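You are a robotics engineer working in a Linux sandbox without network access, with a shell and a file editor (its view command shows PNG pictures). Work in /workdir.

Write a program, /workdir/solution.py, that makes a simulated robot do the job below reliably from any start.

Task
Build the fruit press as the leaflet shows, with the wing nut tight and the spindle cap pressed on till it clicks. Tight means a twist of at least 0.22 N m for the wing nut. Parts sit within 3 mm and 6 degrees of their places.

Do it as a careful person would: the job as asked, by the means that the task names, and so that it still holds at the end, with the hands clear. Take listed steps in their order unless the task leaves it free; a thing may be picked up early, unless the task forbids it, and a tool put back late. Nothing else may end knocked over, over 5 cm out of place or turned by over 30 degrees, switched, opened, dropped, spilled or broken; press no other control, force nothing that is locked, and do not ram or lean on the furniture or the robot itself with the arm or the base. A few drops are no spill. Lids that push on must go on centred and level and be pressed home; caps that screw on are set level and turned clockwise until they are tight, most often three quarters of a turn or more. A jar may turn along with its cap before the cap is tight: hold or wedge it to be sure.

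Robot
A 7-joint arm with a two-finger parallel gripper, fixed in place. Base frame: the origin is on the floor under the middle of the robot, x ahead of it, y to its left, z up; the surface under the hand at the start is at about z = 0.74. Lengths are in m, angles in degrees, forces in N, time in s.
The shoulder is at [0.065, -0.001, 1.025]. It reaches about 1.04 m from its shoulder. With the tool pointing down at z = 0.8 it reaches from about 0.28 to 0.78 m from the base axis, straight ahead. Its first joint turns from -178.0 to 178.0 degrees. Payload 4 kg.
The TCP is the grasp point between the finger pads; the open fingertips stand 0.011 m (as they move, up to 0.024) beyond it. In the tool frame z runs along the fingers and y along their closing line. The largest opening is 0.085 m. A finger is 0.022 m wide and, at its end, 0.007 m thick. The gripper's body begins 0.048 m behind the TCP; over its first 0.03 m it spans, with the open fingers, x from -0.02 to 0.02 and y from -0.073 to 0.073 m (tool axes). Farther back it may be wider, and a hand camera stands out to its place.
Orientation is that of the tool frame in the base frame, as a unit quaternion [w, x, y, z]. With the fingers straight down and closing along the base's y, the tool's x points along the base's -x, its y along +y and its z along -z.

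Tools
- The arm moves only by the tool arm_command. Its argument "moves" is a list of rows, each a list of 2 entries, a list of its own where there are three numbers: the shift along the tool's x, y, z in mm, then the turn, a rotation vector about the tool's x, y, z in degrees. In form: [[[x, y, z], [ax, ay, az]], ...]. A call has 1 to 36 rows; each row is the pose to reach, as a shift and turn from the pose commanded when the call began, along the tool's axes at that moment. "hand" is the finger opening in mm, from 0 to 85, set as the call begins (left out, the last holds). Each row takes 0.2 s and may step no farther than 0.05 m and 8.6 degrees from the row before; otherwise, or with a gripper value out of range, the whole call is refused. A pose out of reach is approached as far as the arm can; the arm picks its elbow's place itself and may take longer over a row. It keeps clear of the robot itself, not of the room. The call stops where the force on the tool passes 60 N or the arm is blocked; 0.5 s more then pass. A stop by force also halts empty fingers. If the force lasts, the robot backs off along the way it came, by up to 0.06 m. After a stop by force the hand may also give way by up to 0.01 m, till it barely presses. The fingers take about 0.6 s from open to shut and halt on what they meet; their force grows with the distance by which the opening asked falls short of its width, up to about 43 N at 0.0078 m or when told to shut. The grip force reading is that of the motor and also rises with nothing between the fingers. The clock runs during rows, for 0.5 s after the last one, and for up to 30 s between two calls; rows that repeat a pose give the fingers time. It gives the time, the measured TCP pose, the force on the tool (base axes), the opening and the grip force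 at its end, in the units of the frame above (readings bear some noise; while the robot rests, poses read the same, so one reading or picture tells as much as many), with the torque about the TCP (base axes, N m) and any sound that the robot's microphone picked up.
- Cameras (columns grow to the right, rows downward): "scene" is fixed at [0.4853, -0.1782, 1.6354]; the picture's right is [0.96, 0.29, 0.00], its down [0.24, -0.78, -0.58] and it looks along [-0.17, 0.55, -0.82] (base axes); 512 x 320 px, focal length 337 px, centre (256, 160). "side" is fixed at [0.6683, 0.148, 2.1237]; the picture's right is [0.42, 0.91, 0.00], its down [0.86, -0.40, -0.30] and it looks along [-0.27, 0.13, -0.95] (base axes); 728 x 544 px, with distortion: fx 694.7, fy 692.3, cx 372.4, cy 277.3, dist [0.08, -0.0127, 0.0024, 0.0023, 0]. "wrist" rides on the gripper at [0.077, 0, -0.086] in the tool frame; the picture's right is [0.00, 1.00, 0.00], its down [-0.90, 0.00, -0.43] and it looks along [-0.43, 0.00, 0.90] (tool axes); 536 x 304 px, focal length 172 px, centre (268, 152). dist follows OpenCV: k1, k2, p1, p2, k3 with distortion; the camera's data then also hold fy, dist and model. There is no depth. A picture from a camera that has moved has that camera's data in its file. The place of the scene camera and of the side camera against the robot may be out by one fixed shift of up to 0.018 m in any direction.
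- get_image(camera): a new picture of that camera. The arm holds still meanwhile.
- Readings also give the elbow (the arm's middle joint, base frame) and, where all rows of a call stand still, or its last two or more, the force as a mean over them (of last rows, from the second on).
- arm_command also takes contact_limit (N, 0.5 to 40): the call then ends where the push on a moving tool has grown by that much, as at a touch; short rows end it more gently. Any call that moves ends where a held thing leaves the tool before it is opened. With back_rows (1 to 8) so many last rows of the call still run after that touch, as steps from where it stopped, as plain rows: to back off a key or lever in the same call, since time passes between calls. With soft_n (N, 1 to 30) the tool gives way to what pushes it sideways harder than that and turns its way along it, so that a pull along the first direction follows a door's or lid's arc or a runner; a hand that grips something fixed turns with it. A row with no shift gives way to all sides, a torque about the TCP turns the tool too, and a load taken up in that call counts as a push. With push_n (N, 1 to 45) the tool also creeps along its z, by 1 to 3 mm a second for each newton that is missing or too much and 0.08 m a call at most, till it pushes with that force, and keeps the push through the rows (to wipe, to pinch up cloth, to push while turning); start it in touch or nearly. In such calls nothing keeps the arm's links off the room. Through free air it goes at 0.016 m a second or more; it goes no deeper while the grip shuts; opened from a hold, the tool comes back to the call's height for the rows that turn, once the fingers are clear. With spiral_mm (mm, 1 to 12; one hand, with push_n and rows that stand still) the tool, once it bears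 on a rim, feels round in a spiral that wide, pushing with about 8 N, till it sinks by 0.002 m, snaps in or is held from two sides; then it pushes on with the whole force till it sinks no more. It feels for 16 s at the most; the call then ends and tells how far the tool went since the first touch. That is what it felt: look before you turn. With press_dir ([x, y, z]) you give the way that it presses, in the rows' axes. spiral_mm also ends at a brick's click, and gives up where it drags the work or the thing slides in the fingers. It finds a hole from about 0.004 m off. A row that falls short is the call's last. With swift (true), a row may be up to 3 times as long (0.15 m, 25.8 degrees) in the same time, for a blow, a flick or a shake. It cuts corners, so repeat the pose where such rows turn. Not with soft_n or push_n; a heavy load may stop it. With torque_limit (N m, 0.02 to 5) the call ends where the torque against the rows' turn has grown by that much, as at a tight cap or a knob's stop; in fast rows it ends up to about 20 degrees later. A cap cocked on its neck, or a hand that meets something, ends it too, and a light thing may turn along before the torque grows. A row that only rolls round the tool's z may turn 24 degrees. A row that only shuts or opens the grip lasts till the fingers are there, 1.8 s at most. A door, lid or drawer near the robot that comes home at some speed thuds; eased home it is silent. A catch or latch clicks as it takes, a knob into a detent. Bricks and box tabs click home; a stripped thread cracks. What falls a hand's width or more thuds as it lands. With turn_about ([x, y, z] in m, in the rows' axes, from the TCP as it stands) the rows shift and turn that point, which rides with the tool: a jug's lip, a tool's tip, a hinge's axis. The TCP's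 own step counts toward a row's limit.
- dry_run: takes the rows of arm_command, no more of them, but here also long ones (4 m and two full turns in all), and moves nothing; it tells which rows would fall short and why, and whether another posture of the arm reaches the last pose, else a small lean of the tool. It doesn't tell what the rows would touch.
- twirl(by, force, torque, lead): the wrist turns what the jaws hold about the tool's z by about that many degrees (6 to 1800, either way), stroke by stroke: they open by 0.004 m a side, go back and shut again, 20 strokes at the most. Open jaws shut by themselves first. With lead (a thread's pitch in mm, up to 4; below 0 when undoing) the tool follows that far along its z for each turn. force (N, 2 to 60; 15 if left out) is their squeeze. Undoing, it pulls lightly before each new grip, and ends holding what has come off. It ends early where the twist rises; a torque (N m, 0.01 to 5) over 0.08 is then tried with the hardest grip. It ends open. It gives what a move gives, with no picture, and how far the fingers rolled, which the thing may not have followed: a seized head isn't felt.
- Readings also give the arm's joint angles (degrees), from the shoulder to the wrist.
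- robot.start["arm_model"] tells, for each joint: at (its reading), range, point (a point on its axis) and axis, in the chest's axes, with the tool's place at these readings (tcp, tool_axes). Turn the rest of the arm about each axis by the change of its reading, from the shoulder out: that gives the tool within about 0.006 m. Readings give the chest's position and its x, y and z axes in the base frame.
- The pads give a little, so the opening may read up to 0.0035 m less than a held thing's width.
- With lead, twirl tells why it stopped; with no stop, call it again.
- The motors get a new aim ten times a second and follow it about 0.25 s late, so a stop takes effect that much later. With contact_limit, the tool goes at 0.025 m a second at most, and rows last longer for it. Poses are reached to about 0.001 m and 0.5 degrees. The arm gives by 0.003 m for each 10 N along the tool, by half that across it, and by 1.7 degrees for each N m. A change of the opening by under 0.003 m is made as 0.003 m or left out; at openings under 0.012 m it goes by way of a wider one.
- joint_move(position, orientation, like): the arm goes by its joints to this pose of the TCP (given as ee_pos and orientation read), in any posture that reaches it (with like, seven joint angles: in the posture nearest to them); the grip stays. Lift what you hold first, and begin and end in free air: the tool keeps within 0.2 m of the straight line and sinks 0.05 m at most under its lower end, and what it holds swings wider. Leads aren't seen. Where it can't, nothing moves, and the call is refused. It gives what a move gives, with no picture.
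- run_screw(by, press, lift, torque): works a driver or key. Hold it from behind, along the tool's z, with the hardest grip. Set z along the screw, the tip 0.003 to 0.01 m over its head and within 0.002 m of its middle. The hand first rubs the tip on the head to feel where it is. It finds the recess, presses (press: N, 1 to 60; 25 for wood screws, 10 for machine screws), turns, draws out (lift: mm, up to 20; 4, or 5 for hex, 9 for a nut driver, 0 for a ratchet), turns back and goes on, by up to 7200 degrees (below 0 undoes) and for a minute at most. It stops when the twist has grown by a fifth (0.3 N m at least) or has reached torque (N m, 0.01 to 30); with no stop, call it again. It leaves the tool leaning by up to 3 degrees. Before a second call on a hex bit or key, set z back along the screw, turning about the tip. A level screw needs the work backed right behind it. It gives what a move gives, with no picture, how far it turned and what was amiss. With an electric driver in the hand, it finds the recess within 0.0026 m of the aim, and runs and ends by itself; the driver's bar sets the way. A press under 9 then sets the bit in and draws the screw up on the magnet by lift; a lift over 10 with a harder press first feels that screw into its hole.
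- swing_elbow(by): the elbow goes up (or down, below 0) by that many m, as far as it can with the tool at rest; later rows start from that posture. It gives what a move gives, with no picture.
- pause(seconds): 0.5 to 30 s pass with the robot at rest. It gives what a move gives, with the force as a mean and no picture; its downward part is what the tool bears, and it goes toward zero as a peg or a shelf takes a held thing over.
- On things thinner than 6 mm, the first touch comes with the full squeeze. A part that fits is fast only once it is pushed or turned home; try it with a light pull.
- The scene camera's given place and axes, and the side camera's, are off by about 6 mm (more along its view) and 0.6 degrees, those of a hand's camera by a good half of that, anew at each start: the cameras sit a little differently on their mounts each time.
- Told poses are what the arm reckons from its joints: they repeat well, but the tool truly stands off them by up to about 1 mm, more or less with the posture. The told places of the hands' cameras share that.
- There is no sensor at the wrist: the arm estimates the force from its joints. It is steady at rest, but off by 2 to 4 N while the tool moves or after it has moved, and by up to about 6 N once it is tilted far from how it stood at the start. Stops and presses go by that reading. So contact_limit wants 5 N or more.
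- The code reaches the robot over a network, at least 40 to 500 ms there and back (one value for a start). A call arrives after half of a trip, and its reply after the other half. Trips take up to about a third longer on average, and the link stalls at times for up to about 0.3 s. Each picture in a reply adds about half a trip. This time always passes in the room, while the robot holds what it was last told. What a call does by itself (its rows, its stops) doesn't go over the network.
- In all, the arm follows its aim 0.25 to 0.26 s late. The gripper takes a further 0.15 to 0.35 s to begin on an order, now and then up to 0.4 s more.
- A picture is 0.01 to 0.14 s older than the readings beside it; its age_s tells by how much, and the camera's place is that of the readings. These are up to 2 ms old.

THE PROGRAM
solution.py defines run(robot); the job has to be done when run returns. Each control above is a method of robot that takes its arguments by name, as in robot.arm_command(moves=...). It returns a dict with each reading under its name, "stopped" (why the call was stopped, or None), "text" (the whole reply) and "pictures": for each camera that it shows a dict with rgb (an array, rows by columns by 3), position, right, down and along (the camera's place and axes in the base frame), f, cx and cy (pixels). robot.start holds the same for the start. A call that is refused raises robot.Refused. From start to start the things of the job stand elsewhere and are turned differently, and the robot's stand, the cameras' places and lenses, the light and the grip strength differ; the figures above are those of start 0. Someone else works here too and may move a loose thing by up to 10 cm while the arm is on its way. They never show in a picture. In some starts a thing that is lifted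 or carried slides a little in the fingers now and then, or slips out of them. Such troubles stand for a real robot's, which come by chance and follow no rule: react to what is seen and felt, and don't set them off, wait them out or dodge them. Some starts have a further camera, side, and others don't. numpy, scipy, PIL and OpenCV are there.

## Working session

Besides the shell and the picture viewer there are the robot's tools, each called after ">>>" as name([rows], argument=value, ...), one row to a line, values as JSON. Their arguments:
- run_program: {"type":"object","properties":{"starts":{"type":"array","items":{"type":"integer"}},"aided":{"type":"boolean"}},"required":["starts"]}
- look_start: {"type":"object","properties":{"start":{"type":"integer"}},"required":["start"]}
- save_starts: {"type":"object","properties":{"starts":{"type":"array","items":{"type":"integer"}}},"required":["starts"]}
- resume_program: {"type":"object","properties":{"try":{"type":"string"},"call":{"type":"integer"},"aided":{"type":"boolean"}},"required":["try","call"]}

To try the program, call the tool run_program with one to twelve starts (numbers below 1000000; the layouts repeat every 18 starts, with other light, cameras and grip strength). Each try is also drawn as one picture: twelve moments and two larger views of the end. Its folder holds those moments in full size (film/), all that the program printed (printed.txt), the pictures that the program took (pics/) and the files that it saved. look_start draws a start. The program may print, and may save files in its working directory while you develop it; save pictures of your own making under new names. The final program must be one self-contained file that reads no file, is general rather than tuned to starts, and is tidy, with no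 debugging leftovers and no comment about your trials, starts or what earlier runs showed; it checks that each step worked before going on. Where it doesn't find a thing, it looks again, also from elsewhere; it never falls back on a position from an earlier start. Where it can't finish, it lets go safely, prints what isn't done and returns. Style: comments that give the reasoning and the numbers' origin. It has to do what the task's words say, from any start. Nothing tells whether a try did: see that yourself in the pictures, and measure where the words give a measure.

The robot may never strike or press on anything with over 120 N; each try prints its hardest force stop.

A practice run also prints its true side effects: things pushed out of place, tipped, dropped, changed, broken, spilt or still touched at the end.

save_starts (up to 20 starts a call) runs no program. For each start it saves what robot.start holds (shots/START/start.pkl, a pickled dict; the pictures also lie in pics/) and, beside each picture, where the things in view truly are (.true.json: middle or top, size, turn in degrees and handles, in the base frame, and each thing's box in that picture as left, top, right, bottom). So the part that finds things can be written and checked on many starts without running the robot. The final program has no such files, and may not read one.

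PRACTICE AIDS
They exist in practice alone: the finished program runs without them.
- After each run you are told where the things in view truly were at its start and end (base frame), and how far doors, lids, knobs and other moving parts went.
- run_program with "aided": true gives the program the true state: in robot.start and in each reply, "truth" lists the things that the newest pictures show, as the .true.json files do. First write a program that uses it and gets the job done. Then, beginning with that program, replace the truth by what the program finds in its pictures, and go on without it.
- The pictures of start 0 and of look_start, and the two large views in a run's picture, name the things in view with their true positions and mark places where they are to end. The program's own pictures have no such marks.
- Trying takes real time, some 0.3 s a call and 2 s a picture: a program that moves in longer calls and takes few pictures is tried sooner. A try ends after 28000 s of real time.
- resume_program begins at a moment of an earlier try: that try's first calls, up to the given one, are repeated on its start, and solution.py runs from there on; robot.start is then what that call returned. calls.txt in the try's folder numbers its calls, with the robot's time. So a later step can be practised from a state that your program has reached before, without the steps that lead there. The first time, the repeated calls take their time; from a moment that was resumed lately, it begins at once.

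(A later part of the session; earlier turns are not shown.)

```bash
cd /workdir; ls; ls src dev; wc -l src/*; cat mk.sh; cat src/p1*
```

```text
dev
mk.sh
pics
runs
shots
solution.py
src
start0
v
dev:
base.py
cal.pkl
cal0.npy
e1.py
e10.py
e11.py
e12.py
e13.py
e14.py
e15.py
e16.py
e2.py
e3.py
e4.py
e5.py
e6.py
e7.py
e8.py
e9.py
ed.py
hand.py
hook.py
lg.sh
lib.py
m1.py
m1b.py
m2.py
m3.py
m4.py
m5.py
meas.py
ov.py
p.py
src_019
t1.py
t10.py
t11.py
t12.py
t13.py
t14.py
t15.py
t16.py
t17.py
t18.py
t19.py
t2.py
t20.py
t21.py
t22.py
t3.py
t4.py
t5.py
t6.py
t7.py
t8.py
t9.py
v1.py
v2.py

src:
p1_geometry.py
p2_shapes.py
p3_vision.py
p4_arm.py
p5_bench.py
p6_plan.py
p7_job.py
  248 src/p1_geometry.py
  114 src/p2_shapes.py
  470 src/p3_vision.py
  142 src/p4_arm.py
  327 src/p5_bench.py
  106 src/p6_plan.py
  189 src/p7_job.py
 1596 total
#!/bin/bash
# mk.sh [extra files...]: builds solution.py from the sources
cd /workdir; cat src/p[0-9]*.py "$@" > solution.py; python3 -c "import ast;ast.parse(open('solution.py').read())" && wc -l solution.py
"""Builds the fruit press as its leaflet shows.

Order of the leaflet: drain disc, six staves on the side away from the spout, the other six,
hoop, pressing plate, block (across the spout's direction), thrust collar, wing nut, cap.

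Everything is found with the wrist camera.  A sweep over the bench finds the parts by colour and
shape; just before each grip and each insertion a close picture is matched to the parts' edges.
Grips and paths are chosen against a model of the hand, the arm's reach and all things seen.

Lengths are in m and angles in degrees.  Poses are 4 x 4 matrices in the base frame.
"""
import copy
import functools
from typing import NamedTuple

import cv2
import numpy as np
from numpy.linalg import inv, norm
from scipy.ndimage import distance_transform_edt
from scipy.optimize import linear_sum_assignment
from scipy.spatial import KDTree
from scipy.spatial.transform import Rotation

X, Y, Z = np.eye(3)


# ---------------------------------------------------------------------------------------- poses

def shift(x=0.0, y=0.0, z=0.0):
    T = np.eye(4)
    T[:3, 3] = x, y, z
    return T


def spin(axis, angle=1.0):
    T = np.eye(4)
    T[:3, :3] = cv2.Rodrigues(np.radians(angle) * np.asarray(axis, float))[0]
    return T


def about(point, T):
    """The motion T, made about a point instead of the origin."""
    return shift(*point) @ T @ shift(*-np.asarray(point))


def nudge(x):
    """A small motion from three shifts and a rotation vector."""
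    return shift(*x[:3]) @ spin(x[3:6])


def nudges(x):
    """The same for many rows of six at once."""
    T = np.tile(np.eye(4), (len(x), 1, 1))
    T[:, :3, :3], T[:, :3, 3] = Rotation.from_rotvec(x[:, 3:], degrees=True).as_matrix(), x[:, :3]
    return T


def raised(T, rise):
    return shift(z=rise) @ T


def carry(T, points):
    return np.asarray(points) @ T[:3, :3].T + T[:3, 3]


def turn_between(A, B):
    """Rotation vector from pose A to pose B, in A's axes."""
    return Rotation.from_matrix(A[:3, :3].T @ B[:3, :3]).as_rotvec(degrees=True)


def apart(A, B):
    return norm(A[:3, 3] - B[:3, 3])


def wrap(angle, period=360):
    return (angle + period / 2) % period - period / 2


def bearing(v):
    return np.degrees(np.arctan2(v[1], v[0]))


def toward(angle):
    return np.array([np.cos(np.radians(angle)), np.sin(np.radians(angle)), 0.0])


def tilt_of(T):
    return np.degrees(np.arccos(np.clip(T[2, 2], -1, 1)))


def tipping(a, b):
    """The shortest rotation vector that takes the unit vector a to b."""
    axis = np.cross(a, b)
    return axis / max(norm(axis), 1e-12) * np.degrees(np.arctan2(norm(axis), a @ b))


def first(items):
    return items[0]


def steps(low, high, step):
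    """Middles of equal pieces, none longer than step, from low to high."""
    n = max(1, int(np.ceil((high - low) / step)))
    return low + (np.arange(n) + 0.5) * (high - low) / n


def ticks(low, high, step):
    """Evenly spaced values from low to high, both included, no more than step apart."""
    return np.linspace(low, high, max(1, int(np.ceil(abs(high - low) / step - 1e-9))) + 1)


def grid(*axes):
    return np.stack(np.meshgrid(*axes, indexing="ij"), -1).reshape(-1, len(axes))


def circle(radius, z, step):
    a = steps(0, 2 * np.pi, min(0.5, step / max(radius, 1e-6)))
    return np.c_[radius * np.cos(a), radius * np.sin(a), np.full(len(a), z)]


# --------------------------------------------------------------------------------------- solids
# Things are lists of boxes and tubes.  The same solids give the edges to match in a picture,
# tell what hides what, and keep the hand off things.

class Solid:
    SKIN = 0.0003    # a solid must not hide its own edges, so rays meet it this much inside
    hollow = False   # a pocket or bore: only its mouth is seen, and it is in nothing's way

    def moved(self, T):
        other = copy.copy(self)
        other.set(T @ self.at)
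        return other

    def set(self, at):
        self.at, self.back = at, inv(at)
        extent = abs(at[:3, :3]) @ self.corner
        self.low, self.high = at[:3, 3] - extent, at[:3, 3] + extent

    def distance(self, points):
        q = self.outside(carry(self.back, points))
        return norm(np.maximum(q, 0), axis=-1) + np.minimum(q.max(-1), 0)

    def meets(self, eye, rays):
        """The multiple of each ray from the eye at which it enters the solid; inf if it misses."""
        rays = rays @ self.at[:3, :3]
        return self.entry(carry(self.back, eye), np.where(abs(rays) < 1e-9, 1e-9, rays))

    def edges(self, eye, step):
        points, along = self.local_edges(carry(self.back, eye), step)
        return carry(self.at, points), along @ self.at[:3, :3].T

    def surface(self, step):
        return carry(self.at, self.local_surface(step))


class Box(Solid):
    def __init__(self, size, at, colour=None, hollow=False):
        self.half = self.corner = np.array(size) / 2
        self.colour, self.hollow, self.bound = colour, hollow, norm(self.half)
        self.set(at)

    def outside(self, p):
        return abs(p) - self.half

    def entry(self, eye, rays):
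        half = self.half - self.SKIN
        a, b = (-half - eye) / rays, (half - eye) / rays
        enter = np.maximum(np.minimum(a, b).max(1), 0)
        return np.where(enter < np.maximum(a, b).min(1), enter, np.inf)

    def local_edges(self, eye, step):
        points, along = [], []
        for k, half in enumerate(self.half):
            axes = [[-h, h] for h in self.half]
            axes[k] = steps(-half + 0.0015, half - 0.0015, step)   # corners are blurred
            points.append(grid(*axes))
            along.append(np.tile(np.eye(3)[k], (len(points[-1]), 1)))
        points, along = np.vstack(points), np.vstack(along)
        keep = (points[:, 2] == self.half[2]) | (not self.hollow)
        return points[keep], along[keep]

    def local_surface(self, step):
        p = grid(*[ticks(-h, h, step) for h in self.half])
        return p[(abs(p) > self.half - 1e-9).any(1)]


class Tube(Solid):
    """A cylinder along z, with or without a bore."""

    def __init__(self, radius, low, high, colour=None, bore=0.0, hollow=False, at=shift()):
        self.radius, self.bore, self.half = radius, bore, (high - low) / 2
        self.colour, self.hollow, self.bound = colour, hollow, np.hypot(radius, self.half)
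        self.corner = np.array([radius, radius, self.half])
        self.set(at @ shift(z=(low + high) / 2))

    def outside(self, p):
        r = np.hypot(p[..., 0], p[..., 1])
        side = np.maximum(r - self.radius, self.bore - r) if self.bore else r - self.radius
        return np.stack([side, abs(p[..., 2]) - self.half], -1)

    def entry(self, eye, rays):
        def within(radius):
            a = (rays[:, :2] ** 2).sum(1)
            middle = -(rays[:, :2] @ eye[:2]) / a
            half = np.sqrt(np.maximum(middle ** 2 - (eye[:2] @ eye[:2] - radius ** 2) / a, 0))
            return middle - half, middle + half

        ends = (np.array([[-1], [1]]) * (self.half - self.SKIN) - eye[2]) / rays[:, 2]
        enter, leave = within(self.radius - self.SKIN)
        enter = np.maximum(np.maximum(enter, ends.min(0)), 0)
        open_from, open_to = within(self.bore + self.SKIN if self.bore else 0)
        enter = np.where((enter > open_from) & (enter < open_to), open_to, enter)
        return np.where(enter < np.minimum(leave, ends.max(0)), enter, np.inf)

    def local_edges(self, eye, step):
        rims = [(self.radius, self.half)]
        if not self.hollow:
            rims += [(self.radius, -self.half)] + [(self.bore, s * self.half) for s in (1, -1) if self.bore]
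        points = np.vstack([circle(r, z, step) for r, z in rims])
        along = np.cross(Z, points)
        along /= norm(along, axis=1)[:, None]
        if not self.hollow and norm(eye[:2]) > self.radius and self.half > 0.003:
            # the two lines where the side turns away from the eye
            opening = np.degrees(np.arccos(self.radius / norm(eye[:2])))
            heights = steps(-self.half + 0.0015, self.half - 0.0015, step)[:, None] * Z
            for side in (1, -1):
                points = np.vstack([points, self.radius * toward(bearing(eye) + side * opening) + heights])
                along = np.vstack([along, np.tile(Z, (len(heights), 1))])
        return points, along

    def local_surface(self, step):
        rings = [(r, z) for r in ticks(self.bore, self.radius, step) for z in (-self.half, self.half)]
        rings += [(self.radius, z) for z in ticks(-self.half, self.half, step)[1:-1]]
        return np.vstack([circle(r, z, step) for r, z in rings])


def placed(shape, T):
    return [solid.moved(T) for solid in shape]


def hidden(points, eye, solids):
    out = np.zeros(len(points), bool)
    for solid in solids:
        if not solid.hollow and len(points):
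            out |= solid.meets(eye, points - eye) < 1
    return out
```

```bash
cd /workdir; cat src/p2*
```

```text
# ------------------------------------------------------------------------------ the press's kit
# Sizes were measured in close pictures and by touch.  Each thing's origin is the middle of its
# underside, with z up when it stands as it does in the press.

BENCH = 0.74
SLOT_CIRCLE, SLOT_MOUTH, SLOT_FLOOR = 0.058, 0.056, 0.042
SPINDLE_TOP = 0.215
STAVE = np.array([0.010, 0.022, 0.095])   # x is its thickness, which is radial in the press
RACK_PITCH, RACK_FLOOR, RACK_TOP = 0.044, 0.006, 0.022

# Places of the staves in the stand's frame, whose -y is the spout.  The leaflet begins with
# the first six.
SLOTS = [spin(Z, 30 * k) @ shift(SLOT_CIRCLE, 0, SLOT_FLOOR) for k in range(12)]
POCKETS = [shift((k - 2.5) * RACK_PITCH, 0, RACK_FLOOR) for k in range(6)]


def socket(seat, depth=SLOT_MOUTH - SLOT_FLOOR):
    """The hole for a stave, with 0.5 mm of play all round."""
    return Box((0.011, 0.023, depth), seat @ shift(z=depth / 2), hollow=True)


def mouth(radius, at):
    """Where a bore opens, toward at's z."""
    return Tube(radius, -0.005, 0, hollow=True, at=at)


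SHAPES = {
    "stand": [Tube(0.092, 0.030, 0.060, "red", bore=0.0885),
              Tube(0.0885, 0.030, 0.040, "red"),
              Tube(0.070, 0.040, SLOT_MOUTH, "red", bore=0.048),
              Box((0.024, 0.028, 0.012), shift(0, -0.106, 0.044), "red"),
              Tube(0.005, 0.040, SPINDLE_TOP)] + [socket(s) for s in SLOTS],
    "leaflet": [Box((0.330, 0.416, 0.004), shift(z=0.147) @ spin(Y, -60), "pale")],
    "rack": [Box((0.264, 0.053, RACK_TOP), shift(z=RACK_TOP / 2), "pale")] + [socket(p, RACK_TOP - RACK_FLOOR) for p in POCKETS],
    "stave": [Box(STAVE - chamfer, shift(z=STAVE[2] / 2), "wood") for chamfer in ((0, 0, 0.003), (0.003, 0.003, 0))],
    "disc": [Tube(0.045, 0, 0.003, "pale"), Tube(0.012, 0.003, 0.024, "pale", bore=0.0065)],
    "hoop": [Tube(0.0688, 0, 0.016, "red", bore=0.065), Tube(0.0683, 0.013, 0.0165, "red", bore=0.0537)],
    "plate": [Tube(0.050, 0, 0.015), Tube(0.012, 0.015, 0.085, "black", bore=0.0065)],
    "block": [Box((0.080, 0.032, 0.020), shift(z=0.010), "wood"), mouth(0.0065, shift(z=0.020)), mouth(0.0065, spin(X, 180))],
    "collar": [Tube(0.016, 0, 0.010, "brass", bore=0.0065)],
    "nut": [Tube(0.012, 0, 0.016, "black", bore=0.0063)]
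    + [Box((0.021, 0.007, 0.015), spin(Z, a) @ shift(0.020, 0, 0.014) @ spin(Y, -58), "black") for a in (0, 180)],
    "cap": [Tube(0.0105, 0, 0.0155, "yellow"), Tube(0.006, 0.019, 0.020, "yellow"), mouth(0.0055, spin(X, 180))],
}


@functools.cache
def skin_of(name, step=0.002):
    """Points all over a thing."""
    return np.vstack([s.surface(step) for s in SHAPES[name] if not s.hollow])


def middle_of(name):
    return (skin_of(name).min(0) + skin_of(name).max(0)) / 2


def lying(name, turn):
    """The pose of a thing turned like that, on a surface, with its middle over the origin."""
    x, y, _ = carry(turn, middle_of(name))
    return shift(-x, -y, -carry(turn, skin_of(name))[:, 2].min()) @ turn


# The ways in which each part rests squarely on the bench.
UPRIGHT, ON_SIDE, ON_FACE, UPSIDE_DOWN = shift(), spin(X, 90), spin(Y, 90), spin(X, 180)
LIES = {name: [lying(name, turn) for turn in turns] for name, turns in {
    "stave": (ON_FACE, ON_SIDE), "disc": (UPRIGHT, UPSIDE_DOWN), "hoop": (UPRIGHT, UPSIDE_DOWN), "plate": (UPRIGHT,),
    "block": (UPRIGHT, ON_SIDE), "collar": (UPRIGHT, ON_SIDE), "nut": (UPRIGHT, ON_SIDE, UPSIDE_DOWN),
    "cap": (UPRIGHT, ON_SIDE, UPSIDE_DOWN)}.items()}


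# ------------------------------------------------------------------------------------- the hand

CAMERA = np.array([0.077, 0, -0.086])   # in the tool frame


def fingertip(gap):
    """How far the tips stand beyond the TCP.  The fingers swing on links 57 mm long, which
    gives the stated 11 mm when open and 24 mm when shut."""
    return np.sqrt(0.0571 ** 2 - (gap / 2 - 0.0055) ** 2) - 0.0328


def hand_shape(gap):
    """The gripper, its camera and the wrist in the tool frame, as seen in the fixed cameras."""
    def box(x, y, z):
        return Box([b - a for a, b in (x, y, z)], shift(*[(a + b) / 2 for a, b in (x, y, z)]))

    def link(a, b, width):
        run = np.subtract(b, a)
        at = shift(0, *np.add(a, b) / 2) @ spin(X, np.degrees(np.arctan2(run[1], run[0])))
        return Box((width, norm(run) + 0.008, 0.012), at)

    y, tip = gap / 2, fingertip(gap)
    swing = np.radians(40.4) - np.arcsin((y - 0.0055) / 0.0571)
    knee = 0.0306 + 0.0317 * np.cos(swing - 0.12), -0.0838 + 0.0317 * np.sin(swing - 0.12)
    finger = [box((-0.011, 0.011), (y, y + 0.007), (tip - 0.0375, tip)),
              box((-0.0065, 0.0065), (y + 0.007, y + 0.013), (tip - 0.0375, tip - 0.006)),
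              link((y + 0.0072, tip - 0.0445), (y + 0.0251, tip - 0.051), 0.027),
              link((0.0127, -0.0773), (y + 0.0072, tip - 0.0445), 0.039),
              link((y + 0.0251, tip - 0.051), knee, 0.027),
              link((0.0306, -0.0838), knee, 0.027)]
    body = [box((-0.02, 0.02), (-0.02, 0.02), (-0.078, -0.048)),
            box((-0.03, 0.03), (-0.0375, 0.0375), (-0.096, -0.078)),
            Tube(0.0375, -0.140, -0.096), Tube(0.047, -0.355, -0.140),
            box((-0.054, -0.033), (-0.017, 0.017), (-0.125, -0.085)),
            box((0.0375, 0.079), (-0.045, 0.045), (-0.178, -0.128)),
            box((0.0675, 0.0975), (-0.022, 0.022), (-0.128, -0.083))]
    return finger + placed(finger, spin(Z, 180)) + body


def hand_in_view(gap):
    """What of the hand its own camera sees: the fingers and the palm."""
    return hand_shape(gap)[:14]
```

```bash
cd /workdir; cat src/p3*
```

```text
# --------------------------------------------------------------------------------------- vision

def ramp(v, zero, one):
    return np.clip((v - zero) / (one - zero), 0, 1)


def colour_maps(rgb):
    """How much each pixel looks like each material, from 0 to 1.

    Light and colour cast vary, so colours are log ratios against the bench's wood.  The limits
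    lie midway between what the materials and the bench show.
    """
    log = np.log(cv2.GaussianBlur(rgb.astype(np.float32), (0, 0), 0.6) + 8)
    tones = np.stack([log[..., 0] - log[..., 1], log[..., 1] - log[..., 2], log[..., 1]], -1)
    orange = (abs(tones - (0.29, 0.6, 5.0)) < (0.17, 0.3, 0.8)).all(-1)
    bench = np.median(tones[orange], 0) if orange.sum() > 3000 else (0.29, 0.45, 5.0)
    red, yellow, light = np.moveaxis(tones - bench, -1, 0)
    maps = {
        "red": ramp(red - yellow, 0.5, 0.75) * ramp(red, -0.05, 0.1) * ramp(light, -2.6, -2.2),
        "black": np.maximum(ramp(light, -0.5, -0.9) * ramp(red + yellow, 0.15, -0.15), ramp(light, -1.4, -1.8) * ramp(red, 0.5, 0.35)),
        "wood": ramp(red, 0.08, 0.2) * ramp(red, 0.8, 0.6) * ramp(yellow, -0.28, -0.15) * ramp(light, -0.05, -0.35),
        "pale": ramp(red + yellow, -0.22, -0.38) * ramp(red, -0.08, -0.16) * ramp(light, -0.8, -0.5),
        "yellow": ramp(yellow - 2 * red, 0.25, 0.5) * ramp(yellow, -0.05, 0.15),
        "bench": ramp(np.hypot(red, 0.7 * yellow), 0.24, 0.14) * ramp(light, -1.0, -0.6),
    }
    # Oak that faces the light is only 0.055 ruddier than the bench round it.  Shadows and grain
    # change this mix of the three tones least, by about 0.01.
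    timber = ramp(red, -0.16, -0.1) * ramp(yellow - 0.2 * red, -0.28, -0.18) * ramp(red - yellow, 0.6, 0.45) * ramp(light, -2.6, -2.2)
    ruddy, usual = cv2.GaussianBlur(red - 0.32 * yellow + 0.15 * light, (0, 0), 0.7), 0
    for limit in (0.08, 0.03, 0.03):
        weight = timber * (ruddy - usual < limit)
        usual = cv2.blur(ruddy * weight, (41, 41)) / (cv2.blur(weight, (41, 41)) + 0.05)
    maps["wood"] = np.maximum(maps["wood"], timber * ramp(ruddy - usual, 0.015, 0.04))
    maps["brass"] = np.maximum(maps["yellow"], ramp(red, -0.12, -0.2) * ramp(light, 0.15, 0.35))   # it may gleam
    return {name: m.astype(np.float32) for name, m in maps.items()}


def sample(image, uv, method=cv2.INTER_LINEAR):
    """The image's values at any array of pixel positions; 0 outside it."""
    flat = uv.reshape(-1, 2).astype(np.float32)
    rows = np.pad(flat, ((0, -len(flat) % 1024), (0, 0))).reshape(-1, 1024, 2)
    values = cv2.remap(image, rows, None, method)
    return values.reshape(-1, *image.shape[2:])[:len(flat)].reshape(uv.shape[:-1] + image.shape[2:])


class View:
    """One picture of the wrist camera, with where the camera and the hand were."""

    def __init__(self, picture, tool, gap, mount):
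        self.rgb, self.tool, self.gap = np.asarray(picture["rgb"]), tool, gap
        self.told = shift(*picture["position"])
        axes = np.array([picture[k] for k in ("right", "down", "along")], float).T
        self.told[:3, :3] = Rotation.from_matrix(axes).as_matrix()
        self.focal = np.array([picture["f"], picture.get("fy", picture["f"])])
        self.centre = np.array([picture["cx"], picture["cy"]]) - 0.5   # told from the pixel's corner
        self.linear = ((self.rgb / 255.0) ** 2.2).astype(np.float32)   # edges blur evenly in linear light
        self.colours, self.kept = colour_maps(self.rgb), {}
        self.hand = placed(hand_in_view(gap), tool)
        self.remount(mount)
        self.clear = cv2.erode(self.free_of(self.hand), np.ones((9, 9)), borderValue=0)

    def remount(self, mount):
        """mount: how the camera really sits against where it is told to be."""
        self.pose = self.told @ nudge(mount)
        self.eye = self.pose[:3, 3]

    def project(self, points):
        q = (points - self.eye) @ self.pose[:3, :3]
        return self.focal * q[..., :2] / np.maximum(q[..., 2:], 1e-3) + self.centre

    def rays(self, uv):
        return np.c_[(uv - self.centre) / self.focal, np.ones(len(uv))] @ self.pose[:3, :3].T

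    def free_of(self, solids):
        """1 for the pixels outside the solids' outlines, 0 for those inside."""
        free = np.ones(self.rgb.shape[:2], np.float32)
        for solid in solids:
            corners = solid.surface(0.05)
            corners = corners[(corners - self.eye) @ self.pose[:3, 2] > 0.01]
            if len(corners):
                cv2.fillConvexPoly(free, cv2.convexHull(self.project(corners).round().astype(np.int32)), 0)
        return free

    def depth_of(self, solids):
        """Per pixel, how far along the camera's axis the first of the solids is; 10 m for none."""
        depth, size = np.full(self.rgb.shape[:2], 10, np.float32), self.rgb.shape[1::-1]
        for solid in solids:
            uv = self.project(grid(*zip(solid.low, solid.high)))
            (left, top), (right, bottom) = (np.clip(a, 0, size).astype(int) for a in (uv.min(0), uv.max(0) + 1))
            patch = depth[top:bottom, left:right].T
            rays = self.rays(grid(np.arange(left, right), np.arange(top, bottom)))
            np.minimum(patch, solid.meets(self.eye, rays).reshape(patch.shape), out=patch)
        return depth

    def probe_map(self, colour, known=()):
        """Per pixel: likeness to the colour, likeness to the bench, and being neither the hand
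        nor one of the known solids."""
        free = self.clear * self.free_of(known)
        return np.dstack([self.colours[colour] * free, self.colours["bench"] * free, free])

    def slopes(self):
        """Per pixel, the products xx, xy and yy of the colours' relative slopes."""
        if "slopes" not in self.kept:
            log = np.log(cv2.GaussianBlur(self.linear, (0, 0), 0.8) + 0.01)
            dy, dx = np.gradient(log, axis=(0, 1))
            self.kept["slopes"] = np.dstack([(a * b).mean(2) for a, b in ((dx, dx), (dx, dy), (dy, dy))])
        return self.kept["slopes"]

    def edges(self, solids, around):
        """Points on the solids' edges that this picture shows, and the edges' directions."""
        step = max(0.002, 2.5 * norm(solids[0].at[:3, 3] - self.eye) / self.focal[0])   # some 2.5 px
        points, along = (np.vstack(a) for a in zip(*[s.edges(self.eye, step) for s in solids]))
        uv = self.project(points)
        keep = ((uv > 6) & (uv < np.array(self.rgb.shape[1::-1]) - 7)).all(1)
        keep &= norm(self.project(points + 0.001 * along) - uv, axis=1) > 0.1   # not seen end-on
        keep[keep] = ~hidden(points[keep], self.eye, solids + around + self.hand)
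        return points[keep], along[keep]

    def across(self, points, along):
        uv = self.project(points)
        run = self.project(points + 1e-4 * along) - uv
        return uv, run[:, ::-1] * (-1, 1) / norm(run, axis=1)[:, None]

    def contrast(self, uv, normal, offsets):
        """Relative change of colour over 1.5 px along the normals, at offsets 0.5 px apart."""
        line = np.arange(offsets[0] - 0.75, offsets[-1] + 1, 0.5)[:, None] * normal[:, None] + uv[:, None]
        side = normal[:, None, ::-1] * (-0.6, 0.6)
        profile = sum(sample(self.linear, line + s * side, cv2.INTER_CUBIC) for s in (-1, 1)) / 2
        return norm(profile[:, 3:] - profile[:, :-3], axis=2), norm(profile, axis=2)

    def snap(self, points, along, span):
        """For each edge point, the clearest edge of the picture within span px across it."""
        uv, normal = self.across(points, along)
        offsets = np.arange(-span - 0.5, span + 0.75, 0.5)
        change, level = self.contrast(uv, normal, offsets)
        before, here, after = change[:, :-2], change[:, 1:-1], change[:, 2:]
        strength = here / (np.maximum(level[:, 1:-4], level[:, 4:-1]) + 0.01) * (here >= before) * (here > after)
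        best = (strength * np.exp(-0.5 * (offsets[1:-1] / span) ** 2)).argmax(1)
        a, b, c, strength = (m[np.arange(len(uv)), best] for m in (before, here, after, strength))
        offset = offsets[1:-1][best] + np.clip(0.25 * (a - c) / np.minimum(a - 2 * b + c, -1e-9), -0.5, 0.5)
        # wood grain and noise stay under a contrast of 0.1
        return uv + offset[:, None] * normal, normal, ramp(strength, 0.06, 0.25)


def solve(misses, x, spread, scale, worth):
    """A few steps of robust least squares.  misses(x) gives px errors and their weights; spread
    is how far each unknown is believed to lie from 0, and scale the error that counts as large.
    Points of one edge err alike, so all together count as no more than worth separate ones."""
    for _ in range(3):
        error, weight = misses(x)
        slope = np.stack([(misses(x + 0.01 * d)[0] - error) / 0.01 for d in np.diag(spread) if d.any()], 1)
        weight = weight / (1 + (error / scale) ** 2) * min(1, worth / len(error)) / 0.5 ** 2   # a point is good to 0.5 px
        free = spread > 0
        normal = slope.T @ (slope * weight[:, None]) + np.eye(free.sum())
        x = x.copy()
        x[free] -= spread[free] * np.linalg.solve(normal, slope.T @ (weight * error) + x[free] / spread[free])
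    error, weight = misses(x)
    return x, np.mean((weight > 0.3) & (abs(error) < 0.7))


def fit(views, shape, T, spread, around=(), pivot=None, spans=(3, 2, 1.5)):
    """Moves a thing from the pose T till its edges lie on the pictures' edges.

    spread tells how far it may be off along and about the axes of the frame pivot.
    Gives the pose and the share of its visible edges that were matched.
    """
    pivot = shift(*T[:3, 3]) if pivot is None else pivot
    local, spread, x, share = inv(pivot) @ T, np.array(spread, float), np.zeros(6), 0.0
    for span in spans:
        now = pivot @ nudge(x) @ local
        matches = []
        for view in views:
            points, along = view.edges(placed(shape, now), list(around))
            if len(points) > 5:
                matches.append((view, carry(inv(now), points), *view.snap(points, along, span)))
        if not matches:
            return T, 0.0

        def misses(x):
            pose = pivot @ nudge(x) @ local
            error = [((v.project(carry(pose, p)) - uv) * n).sum(1) for v, p, uv, n, _ in matches]
            return np.concatenate(error), np.concatenate([m[4] for m in matches])

        x, share = solve(misses, x, spread, span / 4, 40 * len(matches))
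    return pivot @ nudge(x) @ local, share


def align(views, shape, T, tries, around=()):
    """Of the poses in tries, all near T, the one that lays the most edge points on edges.
    It brings a thing close enough for fit()."""
    score = np.zeros(len(tries))
    for view in views:
        points, along = view.edges(placed(shape, T), list(around))
        if len(points) > 5:
            points, along = (a[::1 + len(a) // 150] for a in (points, along))
            normal = view.across(points, along)[1]
            tried = carry(inv(T), points) @ tries[:, :3, :3].transpose(0, 2, 1) + tries[:, None, :3, 3]
            slopes = sample(view.slopes(), view.project(tried))
            energy = (slopes * np.c_[normal[:, 0] ** 2, 2 * normal.prod(1), normal[:, 1] ** 2]).sum(-1)
            strength = np.sqrt(np.maximum(energy, 0))
            score += (strength / (strength + 0.12)).sum(1)
    return tries[score.argmax()] if score.any() else T


def variants(T, pivot, *axes):
    """T, moved along and about the axes of the frame pivot by all mixes of the six lists of values."""
    return pivot @ nudges(grid(*map(np.atleast_1d, axes))) @ inv(pivot) @ T


def nearby(T, reach, turn=0.0, middle=None):
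    """Poses round T: level shifts up to reach, with turns up to turn about the vertical through middle."""
    shifts = np.linspace(-reach, reach, 13)
    return variants(T, shift(*(T[:3, 3] if middle is None else middle)), shifts, shifts, 0, 0, 0, np.linspace(-turn, turn, 13 if turn else 1))


def refit(views, shape, T, tries, spread, around=(), pivot=None):
    """Fits a thing from T, or from one of the poses in tries if that matches clearly better."""
    stayed, moved = (fit(views, shape, P, spread, around, pivot) for P in (T, align(views, shape, T, tries, around)))
    return moved if moved[1] > stayed[1] + 0.08 else stayed


STAND_MARKS = [socket(s) for s in SLOTS] + [Tube(r, 0.04, SLOT_MOUTH, hollow=True) for r in (0.048, 0.070)]
SPINDLE_END = Tube(0.005, 0.19, SPINDLE_TOP)


def calibrate(views, T):
    """Finds how the camera sits on its mount, and the stand's pose, from views all round it."""
    stand = SHAPES["stand"]
    # At first every view places the stand for itself, as they disagree by the mount's error.
    poses = [align([v], STAND_MARKS, T, nearby(T, 0.010, 6), placed(stand, T)) for v in views]
    poses = [fit([v], STAND_MARKS, P, (0.004,) * 3 + (0, 0, 4), placed(stand, P))[0] for v, P in zip(views, poses)]
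    # The mount is stated to be off by some 3 mm and 0.35 degrees.
    spread, x = np.array([0.003] * 3 + [0.4] * 3 + [0.01, 0.01, 0.0003, 0.05, 0.05, 5]), np.zeros(12)
    for stage, (span, scale) in enumerate(((2, 5), (2, 1), (3, 1), (3, 0.7), (2, 0.5), (1.5, 0.4))):
        # The spindle's end is much nearer than the slots, which tells a shift from a turn.
        marks, matches = STAND_MARKS + [SPINDLE_END] * (stage > 1), []
        for view, pose in zip(views, poses):
            points, along = view.edges(placed(marks, pose), placed(stand, pose))
            if len(points) > 5:
                matches.append((view, carry(inv(pose), points), *view.snap(points, along, span)))

        def misses(x):
            error = []
            for view, points, uv, normal, _ in matches:
                view.remount(x[:6])
                error.append(((view.project(carry(T @ nudge(x[6:]), points)) - uv) * normal).sum(1))
            return np.concatenate(error), np.concatenate([m[4] for m in matches])

        x, share = solve(misses, x, spread, scale, np.inf)
        poses = [T @ nudge(x[6:])] * len(views)
    return x[:6], poses[0], share


def is_round(shape, T):
    return all(isinstance(s, Tube) for s in shape if s.colour) and tilt_of(T) % 179 < 1


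def spot(views, shape, places, known, turns=None):
    """The eight likeliest poses of an upright thing among places on the bench, by its colour alone."""
    solids = [s for s in shape if s.colour]
    colour, size = solids[0].colour, max(s.bound + norm(s.at[:2, 3]) for s in solids)
    step = max(0.003, size / 14)
    inside = np.vstack([s.surface(step) for s in solids])
    inside = inside[~hidden(inside, 10 * Z, solids)]
    level = np.median(inside[:, 2])
    beside = grid(*[ticks(-size - 0.02, size + 0.02, step)] * 2, [level])
    away = KDTree(np.vstack([s.surface(0.002) for s in solids])[:, :2]).query(beside[:, :2])[0]
    beside = beside[(away > 0.005) & (away < 0.007 + step)]
    inside, beside = (p[np.random.default_rng(0).permutation(len(p))[:60]] for p in (inside, beside))
    maps = [view.probe_map(colour, known) for view in views]

    def score(places, angle, n):
        total, weights = np.zeros(len(places)), np.zeros(len(places))
        for view, probes in zip(views, maps):
            on, off = (sample(probes, view.project(carry(spin(Z, angle), p[:n]) + places[:, None])).mean(1)
                       for p in (inside, beside))
            sight = view.eye - places
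            weight = ramp(on[:, 2], 0.5, 0.9) * (sight[:, 2] / norm(sight, axis=1)) ** 4   # steep views hide least
            on, off = on / (on[:, 2:] + 1e-6), off / (off[:, 2:] + 1e-6)
            total += weight * (on[:, 0] * (0.6 + 0.4 * off[:, 1]) - 0.7 * off[:, 0])
            weights += weight
        return total / (weights + 0.03)

    if turns is None and not is_round(shape, UPRIGHT):
        turns = steps(0, 180, np.degrees(0.007 / size))
        middles = [sample(cv2.blur(m[..., 0], (5, 5)), v.project(places + level * Z)) for v, m in zip(views, maps)]
        places = places[np.max(middles, 0) > 0.15]
    turns = np.array([0.0] if turns is None else turns)
    if not len(places):
        return []
    # A few probes at every place first, then all of them where those look promising.
    rough = np.max([score(places, a, 12) for a in turns[::3]], 0)
    places = places[np.argsort(-rough)[:1000]]
    scores = np.array([score(places, a, 60) for a in turns])
    angles, scores, found = turns[scores.argmax(0)], scores.max(0), []
    while len(found) < 8 and scores.max() > 0.1:
        best = scores.argmax()
        found.append(shift(*places[best]) @ spin(Z, angles[best]))
        scores[norm(places - places[best], axis=1) < 0.01 + 0.6 * norm(inside[:, :2], axis=1).max()] = 0
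    return found


def likeness(views, shape, T, around=()):
    """How well a thing's outline holds its colour in and leaves it out beside, up to 1."""
    solids = placed(shape, T)
    coloured = [s for s in solids if s.colour]
    skin, tally = np.vstack([s.surface(0.01) for s in coloured]), np.zeros((2, 3))
    before = list(around) + [s for s in solids if not s.colour and s.at[2, 3] > skin[:, 2].max()]
    for view in views:
        uv = view.project(skin)
        low, high = np.maximum(uv.min(0) - 8, 0), np.minimum(uv.max(0) + 8, view.rgb.shape[1::-1])
        if (high - low < 10).any():
            continue
        axes = [np.arange(a, b, 1 + (high - low).max() // 90) for a, b in zip(low, high)]
        uv, size = grid(*axes), [len(a) for a in axes]
        rays, depths = view.rays(uv), norm(skin - view.eye, axis=1)
        rays /= norm(rays, axis=1)[:, None]
        mask = hidden(view.eye + rays * (depths.max() + 0.001), view.eye, coloured).reshape(size).astype(np.uint8)
        inside = cv2.erode(mask, np.ones((2, 2))).ravel() > 0
        beside = (cv2.dilate(mask, np.ones((9, 9))) > cv2.dilate(mask, np.ones((3, 3)))).ravel()
        values = sample(view.probe_map(coloured[0].colour), uv)
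        values[hidden(view.eye + rays * depths.mean(), view.eye, before)] = 0
        tally += values[inside].sum(0), values[beside].sum(0)
    (on, _, seen), (off, bench, near) = tally
    return on / (seen + 10) * (0.7 + 0.3 * bench / (near + 10)) - off / (near + 10)


def settle(views, shape, T, around=(), reach=0.006):
    """Refines the rough pose of a thing on the bench.  Gives the pose and a score: the mean of
    how well its edges and its colours match."""
    size, middle = max(s.bound + norm(s.at[:2, 3]) for s in shape), (T @ shape[0].at)[:3, 3]
    turn = 0 if is_round(shape, T) else min(15, np.degrees(4 * reach / size))
    T = align(views, shape, T, nearby(T, reach, turn, middle), around)
    T, share = fit(views, shape, T, (0.004, 0.004, 0, 0, 0, 4 * bool(turn)), around, shift(*middle))
    return T, (share + likeness(views, shape, T, around)) / 2


def find_spout(views, T, around=()):
    """The stand's slots repeat every 30 degrees; its spout tells which way round it is."""
    tray, spout = SHAPES["stand"][:3], SHAPES["stand"][3:4]
    return max((T @ spin(Z, 30 * k) for k in range(12)), key=lambda P: likeness(views, spout, P, placed(tray, P) + list(around)))


def find_leaflet(views, places, turns):
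    """The leaflet is too big to be seen whole.  Gives the pose in which the most of its outline
    is white just inside and not white just outside."""
    face = SHAPES["leaflet"][0]
    rim = grid(ticks(-1, 0.2, 0.15), ticks(-1, 1, 0.15), [0])
    rim = rim[(abs(rim) > 0.99).any(1)]
    inner, outer = (carry(face.at, rim * (face.half + margin)) for margin in (-0.01, 0.01))
    scores = np.zeros((len(turns), len(places)))
    for view in views:
        probes = view.probe_map("pale")
        for row, angle in zip(scores, turns):
            on, off = (sample(probes, view.project(carry(spin(Z, angle), p) + places[:, None])) for p in (inner, outer))
            row += ((on[..., 0] - off[..., 0]) * on[..., 2] * off[..., 2]).sum(1)
    turn, place = np.unravel_index(scores.argmax(), scores.shape)
    return shift(*places[place]) @ spin(Z, turns[turn])




class Evidence:
    """Where in space the pictures show a part's colour that no known thing accounts for.
    It finds a part however it has fallen."""

    def __init__(self, views, name, known, near, reach):
        self.views, self.name, self.shape, self.known = views, name, SHAPES[name], known
        self.rng, self.cell = np.random.default_rng(0), max(0.002, reach / 60)
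        self.low, high = (near[0] - reach, near[1] - reach, BENCH - 0.006), (near[0] + reach, near[1] + reach, BENCH + 0.245)
        axes = [np.arange(a, b, self.cell) for a, b in zip(self.low, high)]
        self.cells = grid(*axes).reshape(*map(len, axes), 3)
        self.colour = self.vote(next(s.colour for s in self.shape if s.colour))
        self.taken = self.cells[..., 2] < BENCH - 0.001
        for solid in known:
            box = tuple(slice(*np.searchsorted(a, (b, c))) for a, b, c in zip(axes, solid.low, solid.high))
            self.taken[box] |= solid.distance(self.cells[box]) < -0.001
        self.room = distance_transform_edt(~self.taken) * self.cell
        # Probes in the part's frame: in its coloured solids, 6 mm outside them, and on its skin.
        space = self.rng.uniform(skin_of(name).min(0) - 0.01, skin_of(name).max(0) + 0.01, (20000, 3))
        away = np.min([s.distance(space) for s in self.shape if s.colour], 0)
        self.inside, self.beside = space[away < -0.001][:50], space[abs(away - 0.006) < 0.002][:50]
        self.skin, self.middle = self.rng.choice(skin_of(name), 50), self.inside.mean(0)
        self.levers = np.radians(np.sqrt(self.inside.var(0) @ (1 - np.eye(3))))   # m per degree about each axis

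    def vote(self, colour):
        """Per cell: 1 if all pictures show the colour there, 0 if none can tell, -1 if they show another."""
        votes, witnesses, square = 0.0, 1, np.ones((3, 3))
        for view in self.views:
            depth, alike = view.depth_of(self.known), view.depth_of([s for s in self.known if s.colour == colour])
            unexplained = cv2.erode(((alike > depth) | (alike == 10)).astype(np.float32), np.ones((5, 5)))
            coloured = ramp(view.colours[colour], 0.1, 0.6)
            vote = coloured * unexplained - 1.5 * (1 - cv2.dilate(coloured, square))
            maps = sample(np.dstack([vote, cv2.erode(depth, square) * view.clear]), view.project(self.cells), cv2.INTER_NEAREST)
            seen = (self.cells - view.eye) @ view.pose[:3, 2] < maps[..., 1]
            votes, witnesses = votes + maps[..., 0] * seen, witnesses + seen
        return np.clip(1.25 * votes / witnesses, -1, 1)

    def at(self, values, poses, probes):
        """Per pose, the values at the probes."""
        index = np.rint((probes @ poses[:, :3, :3].transpose(0, 2, 1) + poses[:, None, :3, 3] - self.low) / self.cell)
        return values.ravel()[np.ravel_multi_index(np.moveaxis(index.astype(int), -1, 0), values.shape, mode="clip")]

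    def promise(self, poses):
        """Good poses fill the coloured space, have no more of it all round, and rest on
        something without reaching into it."""
        return (self.at(self.colour, poses, self.inside).mean(1) - 0.7 * self.at(self.colour, poses, self.beside).clip(0).mean(1)
                - 2 * self.at(self.taken, poses, 0.8 * self.skin + 0.2 * self.middle).mean(1)
                - ramp(self.at(self.room, poses, self.skin).min(1), 0.005, 0.025))

    def jiggled(self, poses, step, lie=None):
        """Each of the poses, moved at random by about step.  With lie, they turn about the vertical only."""
        moves = self.rng.normal(0, step, (len(poses), 6)) / np.r_[1, 1, 1, self.levers]
        if lie is not None:
            moves[:, 3:] = np.outer(moves[:, 3:] @ lie[2, :3], lie[2, :3])
        return poses @ shift(*self.middle) @ nudges(moves) @ shift(*-self.middle)

    def rough_poses(self, count, lie=None):
        """Random poses on the coloured cells, improved step by step.  Gives the best that differ."""
        seeds, n = self.cells[(self.colour > 0.3) & ~self.taken & (self.room < 0.06)], 40000
        if not len(seeds):
            return []
        poses = np.tile(np.eye(4), (n, 1, 1))
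        poses[:, :3, :3] = (Rotation.random(n, self.rng).as_matrix() if lie is None else
                            Rotation.from_rotvec(np.outer(self.rng.uniform(-np.pi, np.pi, n), Z)).as_matrix() @ lie[:3, :3])
        poses[:, :3, 3] = self.rng.choice(seeds, n) - (poses[:, :3, :3] @ self.rng.choice(self.inside, n)[..., None])[..., 0]
        poses = poses[np.argsort(-self.promise(poses))[:400 if lie is None else 150]]
        for step in np.geomspace(9 * self.levers.max() + 0.001, 0.0005, 14):
            tried = np.array([poses] + [self.jiggled(poses, step, lie) for _ in range(19)])
            scores = self.promise(tried.reshape(-1, 4, 4)).reshape(20, -1)
            poses, scores = tried[scores.argmax(0), np.arange(len(poses))], scores.max(0)
        found, outline = [], KDTree(skin_of(self.name))
        for T in poses[np.argsort(-scores)[:(scores > 0).sum()]]:
            if len(found) < count and all(outline.query(carry(inv(P) @ T, self.skin))[0].max() > 0.004 for P in found):
                found.append(T)
        return found

    def judge(self, T, share, seated=False):
        """The score of a fitted pose.  It takes edges and colour alike to score well."""
        score = np.sqrt(share * max(0, likeness(self.views, self.shape, T, self.known)))
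        score *= ramp(self.at(self.colour, T[None], self.inside).mean(), -0.2, 0.4)
        if seated:
            return score + 0.05
        # Known things may have been shoved a few mm by the fall.
        points = carry(T, skin_of(self.name, 0.004))
        room = min([points[:, 2].min() - BENCH] + [s.distance(points).min() + 0.003 for s in self.known
                                                   if (s.low < points.max(0) + 0.01).all() and (s.high > points.min(0) - 0.01).all()])
        return score - 0.3 * ramp(-room, 0.001, 0.008) - 0.3 * ramp(room, 0.006, 0.015)

    def fit_freely(self, T):
        T, share = fit(self.views, self.shape, T, (0.003,) * 3 + (8,) * 3, self.known, shift(*carry(T, self.middle)), (3, 3, 2, 1.5))
        return self.judge(T, share), T

    def fit_level(self, T):
        """Fits a part that lies level.  Lying squarely is likelier than any other one pose."""
        height, middle = carry(T, skin_of(self.name))[:, 2].min() - BENCH, carry(T, self.middle)
        on_bench, shifts = height < 0.007, ticks(-0.004, 0.004, 0.001)
        T = raised(T, -height * on_bench)
        tries = variants(T, shift(*middle), shifts, shifts, 0 if on_bench else 1.5 * shifts, 0, 0, ticks(-8, 8, 2))
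        spread = (0.003, 0.003, 0, 0, 0, 8) if on_bench else (0.003, 0.003, 0.003, 1, 1, 8)
        T, share = fit(self.views, self.shape, align(self.views, self.shape, T, tries, self.known), spread, self.known, shift(*middle))
        return self.judge(T, share) + 0.04, T

    def poses(self, hunches=()):
        """Scores and poses, best first."""
        found = [self.fit_freely(T) for T in self.rough_poses(12) + list(hunches)]
        for _ in range(3 * bool(found)):   # an edge is easily taken for its neighbour, so the best fit is shaken
            found += [self.fit_freely(T) for T in self.jiggled(np.array([max(found, key=first)[1]] * 8), 0.002)]
        found += [self.fit_level(T) for lie in LIES[self.name] for T in self.rough_poses(4, lie)]
        return sorted(found, key=first, reverse=True)
```

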